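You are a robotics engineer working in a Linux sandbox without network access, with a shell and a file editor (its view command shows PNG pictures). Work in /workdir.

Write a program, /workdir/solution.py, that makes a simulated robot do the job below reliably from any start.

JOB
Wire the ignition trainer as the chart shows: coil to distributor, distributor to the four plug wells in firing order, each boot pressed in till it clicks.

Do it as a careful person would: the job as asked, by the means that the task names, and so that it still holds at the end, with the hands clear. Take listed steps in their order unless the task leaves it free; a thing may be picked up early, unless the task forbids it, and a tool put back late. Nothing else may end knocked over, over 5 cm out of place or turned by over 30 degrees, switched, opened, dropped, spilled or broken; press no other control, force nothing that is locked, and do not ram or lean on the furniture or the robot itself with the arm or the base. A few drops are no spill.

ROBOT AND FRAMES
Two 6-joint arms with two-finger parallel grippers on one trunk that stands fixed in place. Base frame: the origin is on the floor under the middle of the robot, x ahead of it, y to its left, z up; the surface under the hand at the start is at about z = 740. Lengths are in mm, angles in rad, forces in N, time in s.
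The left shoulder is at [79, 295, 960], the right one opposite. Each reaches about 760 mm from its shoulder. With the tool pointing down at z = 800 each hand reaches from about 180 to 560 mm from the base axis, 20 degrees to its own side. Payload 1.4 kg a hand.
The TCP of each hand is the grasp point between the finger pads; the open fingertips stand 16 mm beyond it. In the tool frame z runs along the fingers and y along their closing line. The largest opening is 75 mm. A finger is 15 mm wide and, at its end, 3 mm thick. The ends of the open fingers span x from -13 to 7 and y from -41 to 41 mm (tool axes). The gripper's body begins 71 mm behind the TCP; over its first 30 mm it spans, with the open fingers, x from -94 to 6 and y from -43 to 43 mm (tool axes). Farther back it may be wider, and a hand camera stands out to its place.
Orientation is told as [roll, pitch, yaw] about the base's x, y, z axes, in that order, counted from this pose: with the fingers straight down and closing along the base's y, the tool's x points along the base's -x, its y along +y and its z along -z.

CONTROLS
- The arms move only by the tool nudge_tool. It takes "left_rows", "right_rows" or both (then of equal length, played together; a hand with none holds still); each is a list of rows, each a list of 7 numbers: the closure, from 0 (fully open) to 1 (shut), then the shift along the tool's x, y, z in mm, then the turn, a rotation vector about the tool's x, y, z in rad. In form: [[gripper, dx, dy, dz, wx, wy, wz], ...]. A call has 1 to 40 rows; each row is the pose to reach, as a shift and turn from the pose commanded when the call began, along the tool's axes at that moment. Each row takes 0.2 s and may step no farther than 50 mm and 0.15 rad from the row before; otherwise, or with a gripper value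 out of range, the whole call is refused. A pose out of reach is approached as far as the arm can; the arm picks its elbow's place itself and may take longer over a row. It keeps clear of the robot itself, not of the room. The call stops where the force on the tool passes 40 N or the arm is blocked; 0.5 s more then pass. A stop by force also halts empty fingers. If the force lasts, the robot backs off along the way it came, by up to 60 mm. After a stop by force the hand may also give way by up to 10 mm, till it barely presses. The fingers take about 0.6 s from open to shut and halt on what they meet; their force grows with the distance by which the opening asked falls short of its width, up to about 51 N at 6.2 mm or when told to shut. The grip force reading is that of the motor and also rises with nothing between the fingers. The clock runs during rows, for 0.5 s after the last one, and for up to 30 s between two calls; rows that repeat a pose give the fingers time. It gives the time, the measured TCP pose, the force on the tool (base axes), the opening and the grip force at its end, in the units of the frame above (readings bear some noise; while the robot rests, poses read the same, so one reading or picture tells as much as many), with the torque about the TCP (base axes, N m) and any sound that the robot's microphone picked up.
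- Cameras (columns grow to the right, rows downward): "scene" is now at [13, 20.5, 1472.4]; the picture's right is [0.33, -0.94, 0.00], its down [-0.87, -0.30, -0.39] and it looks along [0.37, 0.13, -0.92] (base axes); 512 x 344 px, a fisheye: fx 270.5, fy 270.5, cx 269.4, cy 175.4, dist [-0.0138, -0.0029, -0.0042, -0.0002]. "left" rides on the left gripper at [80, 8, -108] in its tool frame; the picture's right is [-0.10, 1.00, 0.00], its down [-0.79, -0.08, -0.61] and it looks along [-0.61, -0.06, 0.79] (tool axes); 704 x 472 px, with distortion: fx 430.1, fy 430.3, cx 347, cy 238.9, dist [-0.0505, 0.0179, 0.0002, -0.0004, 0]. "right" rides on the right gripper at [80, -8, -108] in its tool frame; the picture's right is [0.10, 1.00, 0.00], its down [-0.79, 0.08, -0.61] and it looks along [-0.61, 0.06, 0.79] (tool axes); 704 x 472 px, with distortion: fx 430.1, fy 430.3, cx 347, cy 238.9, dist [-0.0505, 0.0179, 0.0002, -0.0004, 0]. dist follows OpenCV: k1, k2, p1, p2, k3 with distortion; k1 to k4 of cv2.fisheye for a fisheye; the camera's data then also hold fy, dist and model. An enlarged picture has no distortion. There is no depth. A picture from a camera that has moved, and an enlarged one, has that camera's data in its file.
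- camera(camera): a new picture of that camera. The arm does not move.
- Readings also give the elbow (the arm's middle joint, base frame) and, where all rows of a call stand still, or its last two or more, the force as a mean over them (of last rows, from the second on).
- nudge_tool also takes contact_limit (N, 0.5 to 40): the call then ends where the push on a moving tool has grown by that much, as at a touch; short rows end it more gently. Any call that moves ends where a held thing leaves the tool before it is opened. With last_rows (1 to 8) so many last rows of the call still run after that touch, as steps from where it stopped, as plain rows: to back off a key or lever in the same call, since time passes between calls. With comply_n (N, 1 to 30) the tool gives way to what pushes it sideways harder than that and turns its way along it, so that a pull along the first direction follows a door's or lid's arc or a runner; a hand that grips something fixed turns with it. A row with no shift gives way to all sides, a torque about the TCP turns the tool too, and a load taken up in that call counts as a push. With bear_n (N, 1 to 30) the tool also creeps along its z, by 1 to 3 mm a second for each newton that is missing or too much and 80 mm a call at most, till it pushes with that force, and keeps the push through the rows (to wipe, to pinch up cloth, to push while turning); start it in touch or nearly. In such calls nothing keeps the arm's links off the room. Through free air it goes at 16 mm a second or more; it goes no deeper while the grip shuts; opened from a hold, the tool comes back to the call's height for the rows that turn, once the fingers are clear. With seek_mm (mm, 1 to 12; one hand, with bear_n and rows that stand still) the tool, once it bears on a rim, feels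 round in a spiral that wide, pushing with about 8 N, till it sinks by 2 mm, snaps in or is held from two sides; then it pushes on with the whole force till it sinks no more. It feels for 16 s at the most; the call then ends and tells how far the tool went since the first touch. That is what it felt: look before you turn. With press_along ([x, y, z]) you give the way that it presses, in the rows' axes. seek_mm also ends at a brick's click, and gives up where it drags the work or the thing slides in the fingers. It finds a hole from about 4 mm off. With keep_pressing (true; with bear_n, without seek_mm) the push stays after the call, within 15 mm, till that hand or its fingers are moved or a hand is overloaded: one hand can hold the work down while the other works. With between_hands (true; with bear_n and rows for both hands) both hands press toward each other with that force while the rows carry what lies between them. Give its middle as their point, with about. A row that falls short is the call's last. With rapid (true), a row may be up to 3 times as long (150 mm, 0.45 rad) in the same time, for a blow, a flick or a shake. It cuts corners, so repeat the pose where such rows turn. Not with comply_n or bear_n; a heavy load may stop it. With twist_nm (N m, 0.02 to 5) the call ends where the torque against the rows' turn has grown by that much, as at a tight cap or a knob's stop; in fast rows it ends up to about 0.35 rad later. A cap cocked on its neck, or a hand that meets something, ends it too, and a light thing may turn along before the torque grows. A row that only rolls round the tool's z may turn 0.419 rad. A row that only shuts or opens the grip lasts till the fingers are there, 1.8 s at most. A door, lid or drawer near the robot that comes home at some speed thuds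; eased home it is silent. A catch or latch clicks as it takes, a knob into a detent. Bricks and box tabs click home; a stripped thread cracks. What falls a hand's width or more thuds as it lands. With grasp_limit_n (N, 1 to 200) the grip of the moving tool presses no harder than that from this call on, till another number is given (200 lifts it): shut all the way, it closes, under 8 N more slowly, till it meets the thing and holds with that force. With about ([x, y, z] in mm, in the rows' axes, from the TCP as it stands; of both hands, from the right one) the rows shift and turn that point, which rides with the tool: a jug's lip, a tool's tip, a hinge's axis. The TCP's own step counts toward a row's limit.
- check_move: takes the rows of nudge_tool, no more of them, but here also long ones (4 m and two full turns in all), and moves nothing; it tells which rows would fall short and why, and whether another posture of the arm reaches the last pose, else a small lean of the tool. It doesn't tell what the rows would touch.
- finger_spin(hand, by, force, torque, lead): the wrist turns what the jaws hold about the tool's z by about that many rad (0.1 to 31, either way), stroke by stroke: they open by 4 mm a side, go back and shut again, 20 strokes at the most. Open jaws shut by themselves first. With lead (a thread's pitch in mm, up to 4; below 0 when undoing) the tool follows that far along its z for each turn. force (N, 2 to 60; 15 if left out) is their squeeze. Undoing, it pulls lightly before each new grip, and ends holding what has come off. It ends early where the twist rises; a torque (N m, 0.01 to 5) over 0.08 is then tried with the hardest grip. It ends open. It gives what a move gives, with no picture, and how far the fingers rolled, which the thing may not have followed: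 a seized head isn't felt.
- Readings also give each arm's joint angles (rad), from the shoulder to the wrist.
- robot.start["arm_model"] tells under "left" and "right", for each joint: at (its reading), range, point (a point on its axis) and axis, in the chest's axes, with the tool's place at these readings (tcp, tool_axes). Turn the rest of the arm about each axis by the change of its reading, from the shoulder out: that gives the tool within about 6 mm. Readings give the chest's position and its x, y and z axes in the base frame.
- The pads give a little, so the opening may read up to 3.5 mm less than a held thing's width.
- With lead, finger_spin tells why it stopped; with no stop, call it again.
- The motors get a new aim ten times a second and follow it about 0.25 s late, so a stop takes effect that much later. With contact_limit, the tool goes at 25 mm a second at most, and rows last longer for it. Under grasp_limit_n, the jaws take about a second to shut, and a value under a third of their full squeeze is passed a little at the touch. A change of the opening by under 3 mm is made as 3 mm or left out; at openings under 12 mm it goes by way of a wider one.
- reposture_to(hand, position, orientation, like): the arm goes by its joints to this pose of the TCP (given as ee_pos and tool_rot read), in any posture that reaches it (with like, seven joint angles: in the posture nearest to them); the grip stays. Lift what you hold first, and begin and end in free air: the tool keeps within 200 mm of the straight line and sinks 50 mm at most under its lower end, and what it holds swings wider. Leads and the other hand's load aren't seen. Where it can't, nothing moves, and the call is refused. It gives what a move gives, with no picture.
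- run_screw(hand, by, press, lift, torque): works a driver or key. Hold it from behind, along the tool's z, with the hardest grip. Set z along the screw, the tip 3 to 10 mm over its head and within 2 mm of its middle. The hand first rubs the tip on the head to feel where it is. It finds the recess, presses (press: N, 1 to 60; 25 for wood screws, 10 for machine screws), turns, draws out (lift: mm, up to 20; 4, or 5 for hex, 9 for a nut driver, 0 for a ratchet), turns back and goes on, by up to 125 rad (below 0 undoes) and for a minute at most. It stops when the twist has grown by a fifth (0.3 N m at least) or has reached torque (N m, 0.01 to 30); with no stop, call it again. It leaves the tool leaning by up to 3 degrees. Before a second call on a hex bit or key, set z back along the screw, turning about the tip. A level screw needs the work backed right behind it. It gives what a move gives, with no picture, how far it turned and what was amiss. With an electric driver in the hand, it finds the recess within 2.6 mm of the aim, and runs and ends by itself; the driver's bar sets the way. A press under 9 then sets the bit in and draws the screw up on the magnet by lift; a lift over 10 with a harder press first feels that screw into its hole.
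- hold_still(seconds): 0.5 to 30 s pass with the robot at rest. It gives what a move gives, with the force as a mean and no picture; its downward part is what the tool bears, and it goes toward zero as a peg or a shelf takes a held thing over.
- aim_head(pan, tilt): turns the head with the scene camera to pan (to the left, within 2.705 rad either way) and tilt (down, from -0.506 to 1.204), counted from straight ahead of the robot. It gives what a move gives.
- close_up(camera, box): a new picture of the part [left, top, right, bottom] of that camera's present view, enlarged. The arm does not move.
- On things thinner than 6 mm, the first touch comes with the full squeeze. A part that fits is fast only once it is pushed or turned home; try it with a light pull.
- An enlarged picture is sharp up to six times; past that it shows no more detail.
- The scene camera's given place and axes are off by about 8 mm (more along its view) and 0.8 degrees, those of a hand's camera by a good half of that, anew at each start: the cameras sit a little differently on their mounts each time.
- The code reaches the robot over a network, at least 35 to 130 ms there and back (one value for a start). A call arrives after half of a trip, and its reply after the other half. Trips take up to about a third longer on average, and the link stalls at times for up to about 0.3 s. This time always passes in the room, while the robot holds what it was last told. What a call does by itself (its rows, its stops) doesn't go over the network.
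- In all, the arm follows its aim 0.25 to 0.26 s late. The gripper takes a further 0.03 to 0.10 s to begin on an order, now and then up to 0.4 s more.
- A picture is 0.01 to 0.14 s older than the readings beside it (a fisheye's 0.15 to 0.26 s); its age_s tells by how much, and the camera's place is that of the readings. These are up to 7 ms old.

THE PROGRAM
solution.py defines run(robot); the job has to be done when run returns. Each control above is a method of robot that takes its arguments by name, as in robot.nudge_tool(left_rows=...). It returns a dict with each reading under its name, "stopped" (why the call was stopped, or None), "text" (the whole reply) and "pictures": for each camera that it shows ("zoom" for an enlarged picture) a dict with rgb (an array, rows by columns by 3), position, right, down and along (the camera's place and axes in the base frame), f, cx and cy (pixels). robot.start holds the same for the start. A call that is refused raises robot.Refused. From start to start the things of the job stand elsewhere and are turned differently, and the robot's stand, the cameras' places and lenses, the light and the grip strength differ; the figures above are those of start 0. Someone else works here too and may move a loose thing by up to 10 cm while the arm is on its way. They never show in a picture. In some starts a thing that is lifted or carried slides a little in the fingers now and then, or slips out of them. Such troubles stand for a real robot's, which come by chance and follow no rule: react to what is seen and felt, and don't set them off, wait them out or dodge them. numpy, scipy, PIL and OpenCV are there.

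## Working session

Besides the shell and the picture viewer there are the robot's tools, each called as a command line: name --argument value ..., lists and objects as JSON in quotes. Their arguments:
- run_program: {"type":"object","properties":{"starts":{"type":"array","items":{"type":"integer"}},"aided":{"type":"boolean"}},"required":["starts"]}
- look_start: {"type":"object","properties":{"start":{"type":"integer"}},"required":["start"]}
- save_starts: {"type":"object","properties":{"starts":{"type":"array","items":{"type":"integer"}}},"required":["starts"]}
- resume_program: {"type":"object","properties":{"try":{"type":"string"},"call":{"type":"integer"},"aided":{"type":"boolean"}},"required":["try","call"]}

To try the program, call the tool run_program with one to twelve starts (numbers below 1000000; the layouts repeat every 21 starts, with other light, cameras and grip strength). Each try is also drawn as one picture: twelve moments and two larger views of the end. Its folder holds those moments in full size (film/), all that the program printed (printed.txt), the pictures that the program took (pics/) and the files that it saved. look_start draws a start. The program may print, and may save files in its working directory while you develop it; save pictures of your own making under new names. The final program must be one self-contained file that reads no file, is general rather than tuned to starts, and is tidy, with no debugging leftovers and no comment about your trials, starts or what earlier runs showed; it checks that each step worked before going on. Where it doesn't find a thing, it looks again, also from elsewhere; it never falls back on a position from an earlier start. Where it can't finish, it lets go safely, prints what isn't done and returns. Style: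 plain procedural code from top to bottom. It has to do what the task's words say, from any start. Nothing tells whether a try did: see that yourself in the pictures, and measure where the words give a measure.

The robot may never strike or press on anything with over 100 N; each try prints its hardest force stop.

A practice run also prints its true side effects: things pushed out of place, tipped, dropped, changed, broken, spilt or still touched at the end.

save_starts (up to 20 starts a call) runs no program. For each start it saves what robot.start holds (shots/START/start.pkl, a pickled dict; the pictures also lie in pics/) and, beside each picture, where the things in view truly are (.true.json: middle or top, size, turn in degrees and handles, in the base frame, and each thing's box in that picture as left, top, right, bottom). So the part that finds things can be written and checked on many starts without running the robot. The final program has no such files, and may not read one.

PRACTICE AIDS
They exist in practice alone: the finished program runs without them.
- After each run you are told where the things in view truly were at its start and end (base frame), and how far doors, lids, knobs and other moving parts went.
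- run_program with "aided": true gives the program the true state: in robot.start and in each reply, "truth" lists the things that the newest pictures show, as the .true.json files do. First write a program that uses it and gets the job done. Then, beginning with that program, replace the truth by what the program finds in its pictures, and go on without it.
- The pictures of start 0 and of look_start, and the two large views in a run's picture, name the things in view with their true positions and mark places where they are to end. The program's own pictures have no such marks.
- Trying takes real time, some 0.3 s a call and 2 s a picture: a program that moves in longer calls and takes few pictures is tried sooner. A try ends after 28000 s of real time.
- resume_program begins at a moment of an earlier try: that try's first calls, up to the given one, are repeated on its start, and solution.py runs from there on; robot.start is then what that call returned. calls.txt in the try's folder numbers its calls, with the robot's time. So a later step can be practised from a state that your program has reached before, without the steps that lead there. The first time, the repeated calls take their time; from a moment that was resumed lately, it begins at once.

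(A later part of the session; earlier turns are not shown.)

```bash
cd /workdir && ls && cat final.py
```

```text
P.py
__pycache__
a1.py
a2.py
a3.py
a4.py
a5.py
a6.py
a7.py
a8.py
am.py
b1.py
b2.py
b3.py
b4.py
ba.py
ba2.pkl
ba2.py
ba3.py
bound.pkl
bound2.pkl
build.sh
dev.py
devlog.py
e1.py
ed.py
edge.py
final.py
final_v1.py
final_v2.py
flats.pkl
full.sh
g.pkl
inject.py
kf.py
kv.py
lay.py
lg.sh
lib.py
longs.pkl
mont.py
o1.txt
o2.txt
parts
parts_032
parts_039
parts_040
parts_041
parts_043
parts_048
parts_056
parts_060
parts_074
pics
res.sh
resm.sh
rr.sh
runs
s1.py
s10.py
s11.py
s12.py
s13.py
s14.py
s15.py
s16.py
s17.py
s18.py
s19.py
s2.py
s20.py
s21.py
s22.py
s23.py
s24.py
s25.py
s26.py
s27.py
s28.py
s29.py
s3.py
s30.py
s31.py
s32.py
s33.py
s34.py
s35.py
s36.py
s37.py
s4.py
s40.py
s41.py
s42.py
s43.py
s44.py
s45.py
s46.py
s47.py
s48.py
s5.py
s50.py
s51.py
s52.py
s53.py
s54.py
s55.py
s56.py
s57.py
s58.py
s59.py
s6.py
s60.py
s61.py
s62.py
s63.py
s64.py
s65.py
s66.py
s7.py
s70.py
s71.py
s72.py
s73.py
s8.pkl
s8.py
s9.py
sc.py
shots
sites.pkl
sites2.pkl
solution.py
st.py
start0
survey_tail.py
t1.py
t10.py
t2.py
t3.py
t4.py
t5.py
t6.py
t7.py
t8.py
t9.py
tail.py
tr.py
v
views.pkl
"""parts -> tidy final solution (argv[1], default solution.py)"""
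import glob,re,sys,ast
src=''.join(open(f).read() for f in sorted(glob.glob('/workdir/parts/[0-9]*.py')))
out=[]
for l in src.split('\n'):
    if l.endswith('# dev') or re.match(r'\s*(log|checkpoint)\(',l): continue
    out.append(re.sub(r'; where\(.*\)$','',l))
src='\n'.join(out)
old='def do_job(job):\n    effort = dict.fromkeys(LEADS, 0)\n'
assert old in src
src=src.replace(old,'def run(robot):\n    job, effort = new_job(robot), dict.fromkeys(LEADS, 0)\n')
src=re.sub(r'\n{2,}(# -{20})',r'\n\n\n\1',src)
tree=ast.parse(src)
for w in ('log(','where(job','checkpoint','_N[','keep='):
    for l in src.split('\n'):
        if re.search(r'(?<![\w.])'+re.escape(w),l): print('LEFT',l)
for k,l in enumerate(src.split('\n'),1):
    if len(l)>120: print('LONG',k,len(l),l.strip()[:70])
names=[n.id for n in ast.walk(tree) if isinstance(n,ast.Name) and isinstance(n.ctx,ast.Load)]
for n in tree.body:
    if isinstance(n,(ast.FunctionDef,ast.ClassDef)) and n.name not in names and n.name!='run': print('UNUSED',n.name)
    if isinstance(n,ast.Assign):
        for t in ast.walk(n):
            if isinstance(t,ast.Name) and isinstance(t.ctx,ast.Store) and t.id not in names: print('UNUSED',t.id)
    if isinstance(n,ast.FunctionDef):
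        loads={m.id for m in ast.walk(n) if isinstance(m,ast.Name) and isinstance(m.ctx,ast.Load)}
        for m in ast.walk(n):
            if isinstance(m,ast.Name) and isinstance(m.ctx,ast.Store) and m.id not in loads and m.id!='_': print('unused local',n.name,m.id)
            if isinstance(m,ast.arg) and m.arg not in loads: print('unused arg',n.name,m.arg)
open(sys.argv[1] if len(sys.argv)>1 else '/workdir/solution.py','w').write(src); print(len(src.split('\n')),'lines')
```

```bash
cd /workdir && cp -r parts parts_079 && python final.py && cp solution.py final_v3.py && diff final_v2.py final_v3.py; head -30 solution.py; grep -n "import\|open(\|pickle" solution.py
```

```text
2095 lines
1521a1522,1526
> def reach_across(lead, own_end):
>     """How far past the robot's middle a hand can let down the free end of a lead that it holds up."""
>     return np.interp(LEADS[lead][0], (330, 590), (330, 160)) if own_end else 330
> 
> 
1534,1535c1539,1542
<     costs = (0.15 * size(outside).max(1) + np.abs(lines[:, 12, 1]) / 300 + np.abs(x + 150) * length / 25000
<              + 0.03 * np.clip(-390 - s * lines[:, -1, 1], 0, 999))
---
>     costs = 0.15 * size(outside).max(1) + np.abs(lines[:, 12, 1]) / 300 + np.abs(x + 145) * length / 25000
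>     # Where the way is too short to drag it straight, the lead bellies out and has to keep off the table's edge.
>     lacking = np.clip(length + RUN_IN - reach_across(lead, hand == owner) - s * backs[:, 1], 0, 999)
>     costs += lacking * (0.03 - 0.0004 * (x - x.max()))
1562c1569,1570
<     hoist(job, hand, [(x, s * (max(s * y, -330) + nearer), 820) for nearer in (0, 30, 90, 160, 240)], s)
---
>     beyond = min(-s * y, reach_across(lead, s == SIDE[hand]))
>     hoist(job, hand, [(x, s * (nearer - beyond), 820) for nearer in (0, 20, 40, 60, 90, 130, 180, 240)], s)
1948a1957,1963
>     for hand, socket in sockets.items():
>         by_cord = (hand, socket) == ("left", LEADS[PASSED_ON][1])
>         if not by_cord and (job.arms[hand].failures > 1 or not well_held(job, hand)):
>             lower = {holder: [reach(job, holder, p - 40 * X - 50 * UP, R)[0]] for holder, (p, R) in poses.items()}
>             follow(job, lower, 20, ease=4)
>             let_go(job, hand)
>             raise Trouble(f"the {hand} hand has to take its boot anew")
1950,1953d1964
<     if job.arms[hand].failures > 1 or not well_held(job, hand):
<         carry(job, {holder: (p - 40 * X - 50 * UP, R) for holder, (p, R) in poses.items()})
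<         let_go(job, hand)
<         raise Trouble(f"the {hand} hand has to take its boot anew")
"""Wire the ignition trainer: coil to distributor, then the plug leads in firing order.

Lengths are in mm and angles in rad. "World" is the base frame as the scene camera sees the
trainer in it. Each arm's readings are tied to the world by an error model that every picture
of its hand camera refines.
"""
import itertools
from functools import partial
from types import SimpleNamespace

import cv2
import numpy as np
from scipy import ndimage
from scipy.sparse import coo_matrix
from scipy.sparse.csgraph import dijkstra
from scipy.spatial import cKDTree

SIDE = {"left": 1, "right": -1}
OTHER = {"left": "right", "right": "left"}
X, Y, UP = np.eye(3)
TABLE = 740.0

# The trainer in its own frame: origin under the distributor's middle, x away from the robot.
SOCKETS = {
    "coil": (0, 104, 842), "centre": (0, 0, 848),
    "tower 1": (-25, -25, 834), "tower 3": (-25, 25, 834),
    "tower 4": (25, 25, 834), "tower 2": (25, -25, 834),
    "well 1": (0, -126, 800), "well 2": (0, -214, 800),
    "well 3": (0, -302, 800), "well 4": (0, -390, 800),
}
7:import itertools
8:from functools import partial
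9:from types import SimpleNamespace
11:import cv2
12:import numpy as np
13:from scipy import ndimage
14:from scipy.sparse import coo_matrix
15:from scipy.sparse.csgraph import dijkstra
16:from scipy.spatial import cKDTree
```

run_program --starts '[3000,3001,3002,3003,3004,3005,3006,3007,3008,3009,3010,3011]'

```text
start 3000: the program ran to its end; ended at 924 s after 548 calls; force stops 0; side effects: none; picture: runs/080_start3000/film.png
truly, at the start (base frame, mm): blue coil lead middle [447.0, 284.0, 745.0]; short boot middle [454.0, 432.0, 749.0], turned -2.0 degrees; short boot middle [440.0, 137.0, 749.0], turned 177.0 degrees; shortest red lead middle [408.0, -165.0, 745.0]; short boot middle [418.0, 2.0, 749.0], turned -1.0 degrees; long boot middle [395.0, -343.0, 749.0], turned 174.0 degrees; short red lead middle [387.0, -7.0, 745.0]; short boot middle [388.0, 206.0, 749.0], turned 172.0 degrees; long boot middle [377.0, -230.0, 749.0], turned -3.0 degrees; long red lead middle [351.0, 26.0, 744.0]; short boot middle [345.0, 299.0, 749.0], turned 4.0 degrees; long boot middle [357.0, -257.0, 749.0], turned -179.0 degrees; longest red lead middle [309.0, 58.0, 744.0]; short boot middle [314.0, 380.0, 749.0], turned 139.0 degrees; long boot middle [303.0, -275.0, 749.0], turned -1.0 degrees
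truly, at the end (base frame, mm): blue coil lead middle [555.0, 226.0, 934.0]; short boot middle [545.0, 173.0, 857.0], turned 39.0 degrees; short boot middle [546.0, 277.0, 851.0], turned 129.0 degrees; shortest red lead middle [550.0, 105.0, 921.0]; short boot middle [520.0, 149.0, 843.0], turned 1.0 degrees; long boot middle [545.0, 47.0, 812.0], turned -130.0 degrees; short red lead middle [549.0, 52.0, 938.0]; short boot middle [570.0, 148.0, 843.0], turned 11.0 degrees; long boot middle [545.0, -41.0, 812.0], turned -149.0 degrees; long red lead middle [541.0, 29.0, 953.0]; short boot middle [520.0, 198.0, 843.0], turned -39.0 degrees; long boot middle [545.0, -129.0, 812.0], turned 129.0 degrees; longest red lead middle [531.0, -4.0, 958.0]; long boot middle [545.0, -217.0, 812.0], turned 105.0 degrees; thermostat carton middle [375.0, 685.0, 754.0], turned -84.0 degrees; oil seal carton middle [475.0, 682.0, 749.0], turned -95.0 degrees
All five leads are plugged in.

start 3001: the program ran to its end; ended at 1026 s after 563 calls; force stops 0; side effects: none; picture: runs/080_start3001/film.png
truly, at the start (base frame, mm): blue coil lead middle [406.0, 299.0, 745.0]; short boot middle [435.0, 444.0, 749.0], turned -11.0 degrees; short boot middle [376.0, 155.0, 749.0], turned 168.0 degrees; shortest red lead middle [369.0, -198.0, 746.0]; short boot middle [383.0, -31.0, 749.0], turned 174.0 degrees; long boot middle [366.0, -376.0, 749.0], turned -2.0 degrees; short red lead middle [363.0, 29.0, 751.0]; short boot middle [349.0, 239.0, 749.0], turned 179.0 degrees; long boot middle [423.0, -184.0, 755.0], turned 13.0 degrees; long red lead middle [306.0, 2.0, 744.0]; short boot middle [290.0, 273.0, 749.0], turned 13.0 degrees; long boot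 middle [263.0, -274.0, 749.0], turned -19.0 degrees; longest red lead middle [262.0, 88.0, 744.0]; short boot middle [274.0, 410.0, 749.0], turned 60.0 degrees; long boot middle [249.0, -245.0, 749.0], turned 177.0 degrees
truly, at the end (base frame, mm): blue coil lead middle [505.0, 227.0, 934.0]; short boot middle [496.0, 173.0, 857.0], turned 35.0 degrees; short boot middle [495.0, 278.0, 851.0], turned 125.0 degrees; shortest red lead middle [497.0, 104.0, 922.0]; short boot middle [470.0, 149.0, 843.0], turned -5.0 degrees; long boot middle [495.0, 47.0, 812.0], turned -126.0 degrees; short red lead middle [497.0, 51.0, 938.0]; short boot middle [520.0, 148.0, 843.0], turned 11.0 degrees; long boot middle [495.0, -41.0, 812.0], turned -144.0 degrees; long red lead middle [487.0, 30.0, 954.0]; short boot middle [470.0, 198.0, 843.0], turned -46.0 degrees; long boot middle [495.0, -128.0, 812.0], turned 129.0 degrees; longest red lead middle [481.0, -4.0, 958.0]; long boot middle [495.0, -216.0, 812.0], turned 96.0 degrees; thermostat carton middle [325.0, 685.0, 754.0], turned -84.0 degrees; oil seal carton middle [425.0, 682.0, 749.0], turned -95.0 degrees
All five leads are plugged in.

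start 3002: the program ran to its end; ended at 886 s after 530 calls; force stops 0; side effects: none; picture: runs/080_start3002/film.png
truly, at the start (base frame, mm): blue coil lead middle [363.0, 262.0, 745.0]; short boot middle [383.0, 408.0, 749.0], turned -7.0 degrees; short boot middle [343.0, 116.0, 749.0], turned 172.0 degrees; shortest red lead middle [338.0, -262.0, 745.0]; short boot middle [327.0, -96.0, 749.0], turned -3.0 degrees; long boot middle [386.0, -431.0, 749.0], turned -157.0 degrees; short red lead middle [297.0, -25.0, 745.0]; short boot middle [297.0, 188.0, 749.0], turned 179.0 degrees; long boot middle [297.0, -248.0, 749.0], turned -1.0 degrees; long red lead middle [272.0, -44.0, 746.0]; short boot middle [221.0, 222.0, 750.0], turned -54.0 degrees; long boot middle [286.0, -326.0, 749.0], turned -180.0 degrees; longest red lead middle [245.0, 34.0, 744.0]; short boot middle [301.0, 350.0, 749.0], turned 168.0 degrees; long boot middle [227.0, -296.0, 749.0], turned -177.0 degrees; wiring chart middle [682.0, -144.0, 873.0], turned -102.0 degrees
truly, at the end (base frame, mm): blue coil lead middle [455.0, 177.0, 934.0]; short boot middle [445.0, 228.0, 851.0], turned -37.0 degrees; short boot middle [446.0, 123.0, 857.0], turned -159.0 degrees; shortest red lead middle [442.0, 52.0, 923.0]; short boot middle [420.0, 99.0, 843.0], turned 11.0 degrees; long boot middle [445.0, -3.0, 812.0], turned -143.0 degrees; short red lead middle [445.0, -3.0, 937.0]; short boot middle [470.0, 98.0, 843.0], turned 7.0 degrees; long boot middle [445.0, -91.0, 812.0], turned -150.0 degrees; long red lead middle [437.0, -20.0, 953.0]; short boot middle [420.0, 148.0, 843.0], turned -26.0 degrees; long boot middle [445.0, -179.0, 812.0], turned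 120.0 degrees; longest red lead middle [432.0, -54.0, 957.0]; long boot middle [445.0, -267.0, 812.0], turned 77.0 degrees; thermostat carton middle [275.0, 635.0, 754.0], turned -84.0 degrees; oil seal carton middle [375.0, 632.0, 749.0], turned -95.0 degrees
All five leads are plugged in.

start 3003: the program ran to its end; ended at 992 s after 562 calls; force stops 0; side effects: none; picture: runs/080_start3003/film.png
truly, at the start (base frame, mm): blue coil lead middle [303.0, 210.0, 745.0]; short boot middle [275.0, 355.0, 749.0], turned 11.0 degrees; short boot middle [331.0, 65.0, 749.0], turned -170.0 degrees; shortest red lead middle [343.0, -200.0, 745.0]; short boot middle [338.0, -33.0, 749.0], turned 3.0 degrees; long boot middle [350.0, -378.0, 749.0], turned -178.0 degrees; short red lead middle [272.0, 0.0, 747.0]; short boot middle [202.0, 198.0, 749.0], turned 13.0 degrees; long boot middle [298.0, -220.0, 749.0], turned -180.0 degrees; long red lead middle [251.0, -10.0, 744.0]; short boot middle [246.0, 262.0, 749.0], turned 2.0 degrees; long boot middle [255.0, -293.0, 749.0], turned -179.0 degrees; longest red lead middle [216.0, 82.0, 744.0]; short boot middle [220.0, 404.0, 749.0], turned 144.0 degrees; long boot middle [212.0, -251.0, 749.0], turned -1.0 degrees; wiring chart middle [676.0, 24.0, 873.0], turned -102.0 degrees
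truly, at the end (base frame, mm): blue coil lead middle [456.0, 226.0, 934.0]; short boot middle [445.0, 277.0, 851.0], turned -28.0 degrees; short boot middle [446.0, 173.0, 857.0], turned -168.0 degrees; shortest red lead middle [450.0, 104.0, 921.0]; short boot middle [420.0, 149.0, 843.0], turned -7.0 degrees; long boot middle [445.0, 47.0, 812.0], turned -126.0 degrees; short red lead middle [449.0, 51.0, 938.0]; short boot middle [470.0, 148.0, 843.0], turned 22.0 degrees; long boot middle [445.0, -41.0, 812.0], turned -151.0 degrees; long red lead middle [436.0, 31.0, 953.0]; short boot middle [420.0, 198.0, 843.0], turned -46.0 degrees; long boot middle [445.0, -129.0, 812.0], turned 127.0 degrees; longest red lead middle [433.0, -5.0, 958.0]; long boot middle [445.0, -217.0, 812.0], turned 77.0 degrees; thermostat carton middle [275.0, 685.0, 754.0], turned -84.0 degrees; oil seal carton middle [375.0, 682.0, 749.0], turned -95.0 degrees
All five leads are plugged in.

start 3004: the program ran to its end; ended at 902 s after 535 calls; force stops 0; side effects: none; picture: runs/080_start3004/film.png
truly, at the start (base frame, mm): blue coil lead middle [386.0, 318.0, 745.0]; short boot middle [382.0, 466.0, 749.0], turned 2.0 degrees; short boot middle [390.0, 171.0, 749.0], turned -179.0 degrees; shortest red lead middle [375.0, -79.0, 745.0]; short boot middle [368.0, 88.0, 749.0], turned 4.0 degrees; long boot middle [384.0, -257.0, 749.0], turned -177.0 degrees; short red lead middle [342.0, 118.0, 745.0]; short boot middle [346.0, 330.0, 749.0], turned 5.0 degrees; long boot middle [337.0, -105.0, 749.0], turned 152.0 degrees; long red lead middle [308.0, 80.0, 744.0]; short boot middle [308.0, 353.0, 749.0], turned 2.0 degrees; long boot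 middle [308.0, -203.0, 749.0], turned 180.0 degrees; longest red lead middle [261.0, 176.0, 744.0]; short boot middle [273.0, 498.0, 749.0], turned 98.0 degrees; long boot middle [248.0, -157.0, 749.0], turned -2.0 degrees
truly, at the end (base frame, mm): blue coil lead middle [506.0, 275.0, 934.0]; short boot middle [496.0, 223.0, 857.0], turned 32.0 degrees; short boot middle [496.0, 327.0, 851.0], turned 128.0 degrees; shortest red lead middle [498.0, 152.0, 922.0]; short boot middle [470.0, 199.0, 843.0], turned -31.0 degrees; long boot middle [495.0, 97.0, 812.0], turned -164.0 degrees; short red lead middle [498.0, 100.0, 939.0]; short boot middle [520.0, 198.0, 843.0], turned 12.0 degrees; long boot middle [495.0, 9.0, 812.0], turned -140.0 degrees; long red lead middle [487.0, 81.0, 953.0]; short boot middle [470.0, 248.0, 843.0], turned -37.0 degrees; long boot middle [495.0, -79.0, 812.0], turned 126.0 degrees; longest red lead middle [484.0, 46.0, 958.0]; long boot middle [495.0, -167.0, 812.0], turned 100.0 degrees; thermostat carton middle [325.0, 735.0, 754.0], turned -84.0 degrees; oil seal carton middle [425.0, 732.0, 749.0], turned -95.0 degrees
All five leads are plugged in.

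start 3005: the program ran to its end; ended at 946 s after 567 calls; force stops 1, the hardest at 40 N; side effects: none; picture: runs/080_start3005/film.png
truly, at the start (base frame, mm): blue coil lead middle [322.0, 165.0, 745.0]; short boot middle [302.0, 311.0, 749.0], turned -172.0 degrees; short boot middle [341.0, 19.0, 749.0], turned 8.0 degrees; shortest red lead middle [348.0, -313.0, 745.0]; short boot middle [328.0, -147.0, 749.0], turned 8.0 degrees; long boot middle [370.0, -490.0, 749.0], turned -173.0 degrees; short red lead middle [267.0, -119.0, 748.0]; short boot middle [208.0, 84.0, 750.0], turned -72.0 degrees; long boot middle [297.0, -340.0, 749.0], turned -180.0 degrees; long red lead middle [264.0, -98.0, 744.0]; short boot middle [302.0, 171.0, 749.0], turned -14.0 degrees; long boot middle [276.0, -379.0, 749.0], turned -173.0 degrees; longest red lead middle [237.0, -156.0, 744.0]; short boot middle [224.0, 166.0, 749.0], turned 19.0 degrees; long boot middle [254.0, -489.0, 749.0], turned 5.0 degrees; wiring chart middle [683.0, -44.0, 873.0], turned -90.0 degrees
truly, at the end (base frame, mm): blue coil lead middle [455.0, 126.0, 935.0]; short boot middle [445.0, 178.0, 851.0], turned -44.0 degrees; short boot middle [446.0, 73.0, 857.0], turned -152.0 degrees; shortest red lead middle [448.0, 4.0, 922.0]; short boot middle [420.0, 49.0, 843.0], turned -18.0 degrees; long boot middle [445.0, -53.0, 812.0], turned -123.0 degrees; short red lead middle [449.0, -50.0, 939.0]; short boot middle [470.0, 48.0, 843.0], turned 16.0 degrees; long boot middle [445.0, -141.0, 812.0], turned -149.0 degrees; long red lead middle [436.0, -69.0, 953.0]; short boot middle [420.0, 98.0, 843.0], turned -29.0 degrees; long boot middle [445.0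, -228.0, 812.0], turned 119.0 degrees; longest red lead middle [433.0, -103.0, 958.0]; long boot middle [445.0, -316.0, 812.0], turned 74.0 degrees; thermostat carton middle [275.0, 585.0, 754.0], turned -84.0 degrees; brown kit box left front ear middle [245.0, 749.0, 741.0], turned to -0.0 degrees (shut 90.0, open 0.0)
truly, parts that move: brown kit box left front ear turns from 90 (shut) to 0 (open) degrees: -0 at the start, -0 to -0 on the way, -0 at the end
All five leads are plugged in.

start 3006: the program ran to its end; ended at 866 s after 526 calls; force stops 0; side effects: none; picture: runs/080_start3006/film.png
truly, at the start (base frame, mm): blue coil lead middle [364.0, 195.0, 745.0]; short boot middle [351.0, 342.0, 749.0], turned 6.0 degrees; short boot middle [378.0, 48.0, 749.0], turned -175.0 degrees; shortest red lead middle [403.0, -184.0, 745.0]; short boot middle [392.0, -17.0, 749.0], turned 5.0 degrees; long boot middle [416.0, -362.0, 749.0], turned -176.0 degrees; short red lead middle [344.0, 27.0, 745.0]; short boot middle [338.0, 240.0, 749.0], turned 9.0 degrees; long boot middle [350.0, -196.0, 749.0], turned 6.0 degrees; long red lead middle [310.0, 29.0, 744.0]; short boot middle [312.0, 302.0, 749.0], turned 1.0 degrees; long boot middle [307.0, -254.0, 749.0], turned 179.0 degrees; longest red lead middle [263.0, 129.0, 744.0]; short boot middle [278.0, 451.0, 749.0], turned 97.0 degrees; long boot middle [247.0, -204.0, 749.0], turned -3.0 degrees
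truly, at the end (base frame, mm): blue coil lead middle [505.0, 227.0, 935.0]; short boot middle [495.0, 278.0, 851.0], turned -35.0 degrees; short boot middle [496.0, 173.0, 857.0], turned -151.0 degrees; shortest red lead middle [497.0, 103.0, 922.0]; short boot middle [470.0, 149.0, 843.0], turned -32.0 degrees; long boot middle [495.0, 47.0, 812.0], turned -98.0 degrees; short red lead middle [497.0, 51.0, 938.0]; short boot middle [520.0, 148.0, 842.0], turned 16.0 degrees; long boot middle [495.0, -41.0, 812.0], turned -146.0 degrees; long red lead middle [490.0, 29.0, 954.0]; short boot middle [470.0, 198.0, 843.0], turned -38.0 degrees; long boot middle [495.0, -129.0, 812.0], turned 135.0 degrees; longest red lead middle [482.0, -4.0, 957.0]; long boot middle [495.0, -217.0, 812.0], turned 75.0 degrees; thermostat carton middle [325.0, 685.0, 754.0], turned -84.0 degrees; oil seal carton middle [425.0, 682.0, 749.0], turned -95.0 degrees
All five leads are plugged in.

start 3007: the program ran to its end; ended at 1015 s after 587 calls; force stops 0; side effects: none; picture: runs/080_start3007/film.png
truly, at the start (base frame, mm): blue coil lead middle [388.0, 171.0, 745.0]; short boot middle [390.0, 319.0, 749.0], turned 0.0 degrees; short boot middle [385.0, 24.0, 749.0], turned 178.0 degrees; shortest red lead middle [371.0, -234.0, 745.0]; short boot middle [387.0, -67.0, 749.0], turned -5.0 degrees; long boot middle [343.0, -410.0, 749.0], turned 169.0 degrees; short red lead middle [330.0, -63.0, 748.0]; short boot middle [362.0, 146.0, 749.0], turned 177.0 degrees; long boot middle [274.0, -279.0, 749.0], turned -26.0 degrees; long red lead middle [326.0, -14.0, 744.0]; short boot middle [339.0, 259.0, 749.0], turned 1.0 degrees; long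 boot middle [313.0, -296.0, 749.0], turned 177.0 degrees; longest red lead middle [281.0, 61.0, 744.0]; short boot middle [308.0, 383.0, 749.0], turned 132.0 degrees; long boot middle [252.0, -271.0, 749.0], turned 22.0 degrees
truly, at the end (base frame, mm): blue coil lead middle [507.0, 126.0, 934.0]; short boot middle [496.0, 178.0, 851.0], turned -36.0 degrees; short boot middle [496.0, 73.0, 857.0], turned -151.0 degrees; shortest red lead middle [493.0, 1.0, 923.0]; short boot middle [470.0, 49.0, 843.0], turned 9.0 degrees; long boot middle [495.0, -53.0, 812.0], turned -144.0 degrees; short red lead middle [494.0, -51.0, 937.0]; short boot middle [520.0, 48.0, 843.0], turned 14.0 degrees; long boot middle [495.0, -141.0, 812.0], turned -147.0 degrees; long red lead middle [480.0, -69.0, 953.0]; short boot middle [470.0, 98.0, 843.0], turned -32.0 degrees; long boot middle [495.0, -229.0, 812.0], turned 124.0 degrees; longest red lead middle [492.0, -107.0, 961.0]; long boot middle [495.0, -317.0, 812.0], turned 99.0 degrees; thermostat carton middle [325.0, 585.0, 754.0], turned -84.0 degrees; brown kit box left front ear middle [295.0, 749.0, 741.0], turned to -0.0 degrees (shut 90.0, open 0.0)
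truly, parts that move: brown kit box left front ear turns from 90 (shut) to 0 (open) degrees: -0 at the start, -0 to -0 on the way, -0 at the end
Setback: the right hand has taken its boot badly.
All five leads are plugged in.

start 3008: the program ran to its end; ended at 1046 s after 595 calls; force stops 0; side effects: none; picture: runs/080_start3008/film.png
truly, at the start (base frame, mm): blue coil lead middle [345.0, 169.0, 745.0]; short boot middle [311.0, 312.0, 749.0], turned 13.0 degrees; short boot middle [381.0, 26.0, 749.0], turned -166.0 degrees; shortest red lead middle [384.0, -209.0, 745.0]; short boot middle [394.0, -42.0, 749.0], turned 1.0 degrees; long boot middle [375.0, -387.0, 749.0], turned -2.0 degrees; short red lead middle [361.0, -73.0, 748.0]; short boot middle [380.0, 138.0, 749.0], turned 174.0 degrees; long boot middle [367.0, -295.0, 749.0], turned 3.0 degrees; long red lead middle [313.0, -45.0, 744.0]; short boot middle [318.0, 228.0, 749.0], turned 0.0 degrees; long boot middle [313.0, -328.0, 749.0], turned 180.0 degrees; longest red lead middle [283.0, 81.0, 744.0]; short boot middle [303.0, 403.0, 749.0], turned 170.0 degrees; long boot middle [262.0, -251.0, 749.0], turned -3.0 degrees
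truly, at the end (base frame, mm): blue coil lead middle [506.0, 175.0, 934.0]; short boot middle [495.0, 227.0, 851.0], turned -26.0 degrees; short boot middle [496.0, 123.0, 857.0], turned -174.0 degrees; shortest red lead middle [496.0, 53.0, 922.0]; short boot middle [470.0, 99.0, 843.0], turned -8.0 degrees; long boot middle [495.0, -3.0, 812.0], turned -116.0 degrees; short red lead middle [497.0, -1.0, 938.0]; short boot middle [520.0, 98.0, 843.0], turned 3.0 degrees; long boot middle [495.0, -91.0, 812.0], turned -141.0 degrees; long red lead middle [485.0, -15.0, 954.0]; short boot middle [470.0, 147.0, 843.0], turned 53.0 degrees; long boot middle [495.0, -179.0, 812.0], turned -139.0 degrees; longest red lead middle [484.0, -55.0, 959.0]; long boot middle [495.0, -267.0, 812.0], turned 94.0 degrees; thermostat carton middle [325.0, 635.0, 754.0], turned -84.0 degrees; brown kit box left front ear middle [295.0, 799.0, 741.0], turned to -0.0 degrees (shut 90.0, open 0.0)
truly, parts that move: brown kit box left side turns from 90 (shut) to 0 (open) degrees: 0 at the start, 0 to 0 on the way, 0 at the end; brown kit box left front ear turns from 90 (shut) to 0 (open) degrees: -0 at the start, -0 to -0 on the way, -0 at the end
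Setback: the right hand has missed a boot.
Setback: the right hand has missed a boot.
All five leads are plugged in.

start 3009: the program ran to its end; ended at 1012 s after 584 calls; force stops 0; side effects: none; picture: runs/080_start3009/film.png
truly, at the start (base frame, mm): blue coil lead middle [354.0, 230.0, 745.0]; short boot middle [324.0, 374.0, 749.0], turned 8.0 degrees; short boot middle [400.0, 90.0, 749.0], turned -156.0 degrees; shortest red lead middle [337.0, -164.0, 751.0]; short boot middle [377.0, -1.0, 749.0], turned 169.0 degrees; long boot middle [298.0, -338.0, 749.0], turned -14.0 degrees; short red lead middle [442.0, 38.0, 782.0]; short boot middle [400.0, 244.0, 749.0], turned -171.0 degrees; long boot middle [491.0, -177.0, 805.0], turned 9.0 degrees; long red lead middle [349.0, -67.0, 748.0]; short boot middle [318.0, 205.0, 749.0], turned -171.0 degrees; long boot middle [381.0, -348.0, 749.0], turned 4.0 degrees; longest red lead middle [276.0, 58.0, 744.0]; short boot middle [261.0, 380.0, 749.0], turned 5.0 degrees; long boot middle [291.0, -275.0, 749.0], turned -178.0 degrees
truly, at the end (base frame, mm): blue coil lead middle [506.0, 227.0, 934.0]; short boot middle [495.0, 278.0, 851.0], turned -26.0 degrees; short boot middle [496.0, 173.0, 857.0], turned -175.0 degrees; shortest red lead middle [491.0, 95.0, 923.0]; short boot middle [470.0, 149.0, 843.0], turned 159.0 degrees; long boot middle [495.0, 47.0, 812.0], turned 7.0 degrees; short red lead middle [492.0, 47.0, 939.0]; short boot middle [520.0, 148.0, 842.0], turned -142.0 degrees; long boot middle [495.0, -41.0, 812.0], turned 15.0 degrees; long red lead middle [486.0, 35.0, 954.0]; short boot middle [470.0, 198.0, 843.0], turned 65.0 degrees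; long boot middle [495.0, -129.0, 812.0], turned -143.0 degrees; longest red lead middle [485.0, -3.0, 959.0]; short boot middle [520.0, 198.0, 843.0], turned -38.0 degrees; long boot middle [495.0, -216.0, 812.0], turned 88.0 degrees; thermostat carton middle [325.0, 685.0, 754.0], turned -84.0 degrees
All five leads are plugged in.

start 3010: the program ran to its end; ended at 1044 s after 577 calls; force stops 0; side effects: none; picture: runs/080_start3010/film.png
truly, at the start (base frame, mm): blue coil lead middle [377.0, 31.0, 745.0]; short boot middle [377.0, 179.0, 749.0], turned 1.0 degrees; short boot middle [378.0, -116.0, 749.0], turned 180.0 degrees; shortest red lead middle [407.0, -361.0, 745.0]; short boot middle [389.0, -194.0, 749.0], turned 10.0 degrees; long boot middle [425.0, -538.0, 749.0], turned -174.0 degrees; short red lead middle [356.0, -83.0, 747.0]; short boot middle [347.0, 128.0, 749.0], turned -3.0 degrees; long boot middle [414.0, -296.0, 754.0], turned -26.0 degrees; long red lead middle [301.0, -123.0, 747.0]; short boot middle [310.0, 149.0, 749.0], turned 176.0 degrees; long boot middle [332.0, -401.0, 749.0], turned 12.0 degrees; longest red lead middle [292.0, -161.0, 746.0]; short boot middle [274.0, 160.0, 749.0], turned -179.0 degrees; long boot middle [342.0, -489.0, 749.0], turned 14.0 degrees
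truly, at the end (base frame, mm): blue coil lead middle [508.0, 77.0, 933.0]; short boot middle [496.0, 128.0, 851.0], turned -27.0 degrees; short boot middle [496.0, 23.0, 857.0], turned -171.0 degrees; shortest red lead middle [499.0, -47.0, 922.0]; short boot middle [470.0, -1.0, 843.0], turned -23.0 degrees; long boot middle [495.0, -103.0, 812.0], turned -117.0 degrees; short red lead middle [499.0, -100.0, 939.0]; short boot middle [520.0, -2.0, 843.0], turned 7.0 degrees; long boot middle [495.0, -191.0, 812.0], turned -141.0 degrees; long red lead middle [489.0, -119.0, 954.0]; short boot middle [470.0, 48.0, 843.0], turned -48.0 degrees; long boot middle [495.0, -279.0, 812.0], turned 145.0 degrees; longest red lead middle [490.0, -152.0, 964.0]; long boot middle [495.0, -367.0, 813.0], turned -148.0 degrees; thermostat carton middle [325.0, 535.0, 754.0], turned -84.0 degrees; brown kit box left front ear middle [295.0, 699.0, 741.0], turned to -0.0 degrees (shut 90.0, open 0.0)
truly, parts that move: brown kit box left front ear turns from 90 (shut) to 0 (open) degrees: -0 at the start, -0 to -0 on the way, -0 at the end
All five leads are plugged in.

start 3011: the program ran to its end; ended at 954 s after 581 calls; force stops 1, the hardest at 40 N; side effects: none; picture: runs/080_start3011/film.png
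truly, at the start (base frame, mm): blue coil lead middle [427.0, 233.0, 745.0]; short boot middle [415.0, 380.0, 749.0], turned 6.0 degrees; short boot middle [439.0, 86.0, 749.0], turned -176.0 degrees; shortest red lead middle [397.0, -237.0, 745.0]; short boot middle [442.0, -76.0, 749.0], turned -15.0 degrees; long boot middle [358.0, -411.0, 749.0], turned 169.0 degrees; short red lead middle [430.0, -98.0, 751.0]; short boot middle [393.0, 111.0, 749.0], turned -170.0 degrees; long boot middle [475.0, -316.0, 759.0], turned 20.0 degrees; long red lead middle [358.0, -20.0, 744.0]; short boot middle [358.0, 253.0, 749.0], turned 2.0 degrees; long boot middle [358.0, -303.0, 749.0], turned 180.0 degrees; longest red lead middle [311.0, 57.0, 744.0]; short boot middle [313.0, 379.0, 749.0], turned 100.0 degrees; long boot middle [310.0, -276.0, 749.0], turned 0.0 degrees
truly, at the end (base frame, mm): blue coil lead middle [554.0, 177.0, 934.0]; short boot middle [545.0, 228.0, 851.0], turned -41.0 degrees; short boot middle [546.0, 123.0, 857.0], turned -150.0 degrees; shortest red lead middle [549.0, 55.0, 921.0]; short boot middle [520.0, 99.0, 843.0], turned -3.0 degrees; long boot middle [545.0, -3.0, 812.0], turned -130.0 degrees; short red lead middle [551.0, -1.0, 939.0]; short boot middle [570.0, 98.0, 843.0], turned -2.0 degrees; long boot middle [545.0, -91.0, 812.0], turned -131.0 degrees; long red lead middle [542.0, -20.0, 953.0]; short boot middle [521.0, 148.0, 843.0], turned -33.0 degrees; long boot middle [545.0, -178.0, 812.0], turned 125.0 degrees; longest red lead middle [531.0, -53.0, 957.0]; long boot middle [545.0, -266.0, 812.0], turned 86.0 degrees; thermostat carton middle [375.0, 635.0, 754.0], turned -84.0 degrees; brown kit box left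 front ear middle [345.0, 799.0, 741.0], turned to -0.0 degrees (shut 90.0, open 0.0)
truly, parts that move: brown kit box left front ear turns from 90 (shut) to 0 (open) degrees: -0 at the start, -0 to -0 on the way, -0 at the end
All five leads are plugged in.
```

View /workdir/runs/080_start3010/film.png

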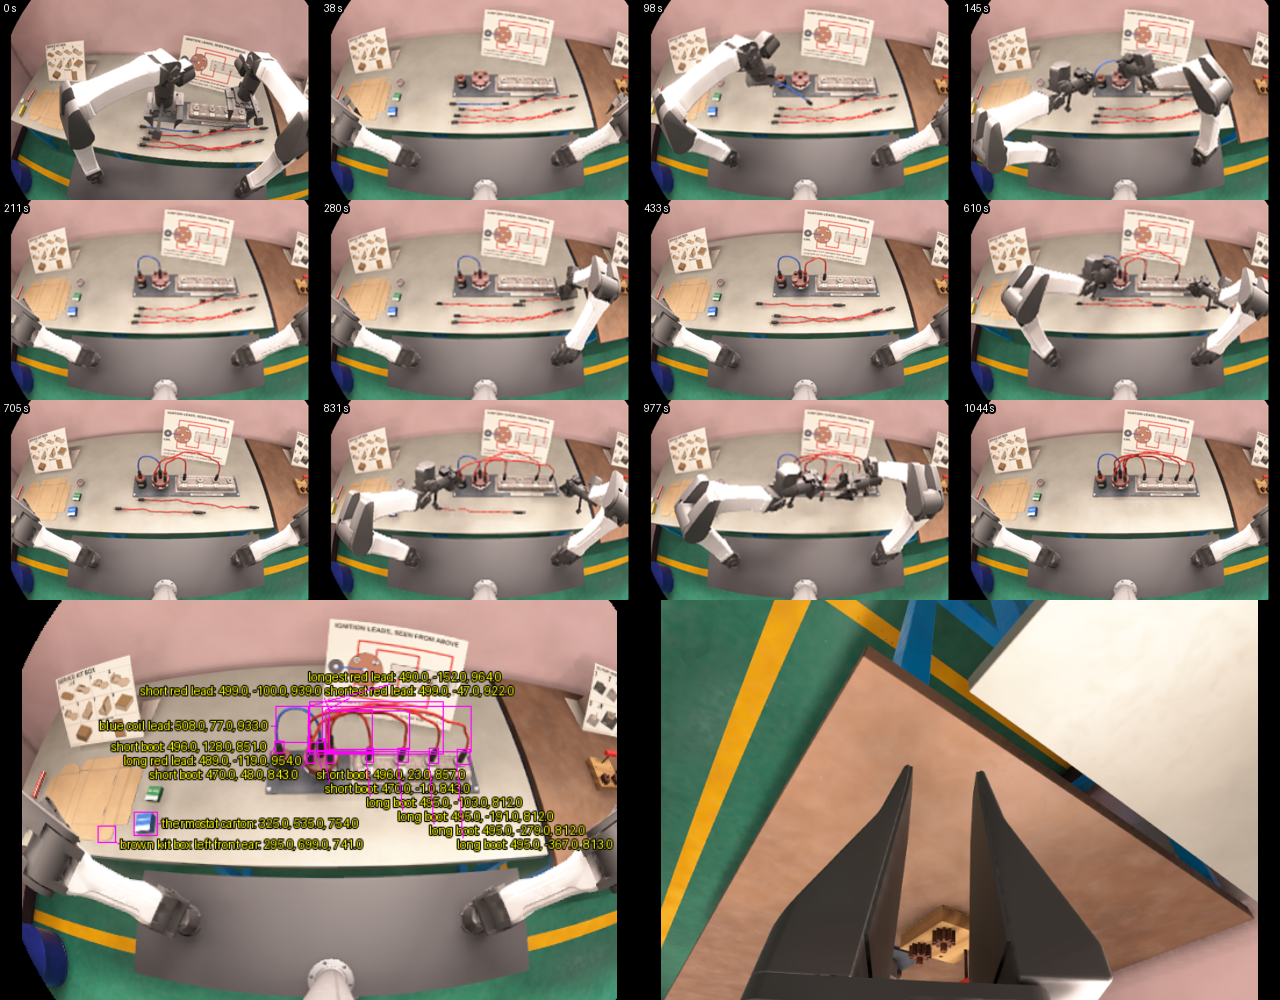

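```bash
cd /workdir; ls runs/080_start3010 runs/080_start3010/film; cmp solution.py final_v3.py && echo same
```

```text
runs/080_start3010:
calls.txt
film
film.png
pics
printed.txt
solution.py

runs/080_start3010/film:
00_0s.png
01_38s.png
02_98s.png
03_145s.png
04_211s.png
05_280s.png
06_433s.png
07_610s.png
08_705s.png
09_831s.png
10_977s.png
11_1044s.png
same
```

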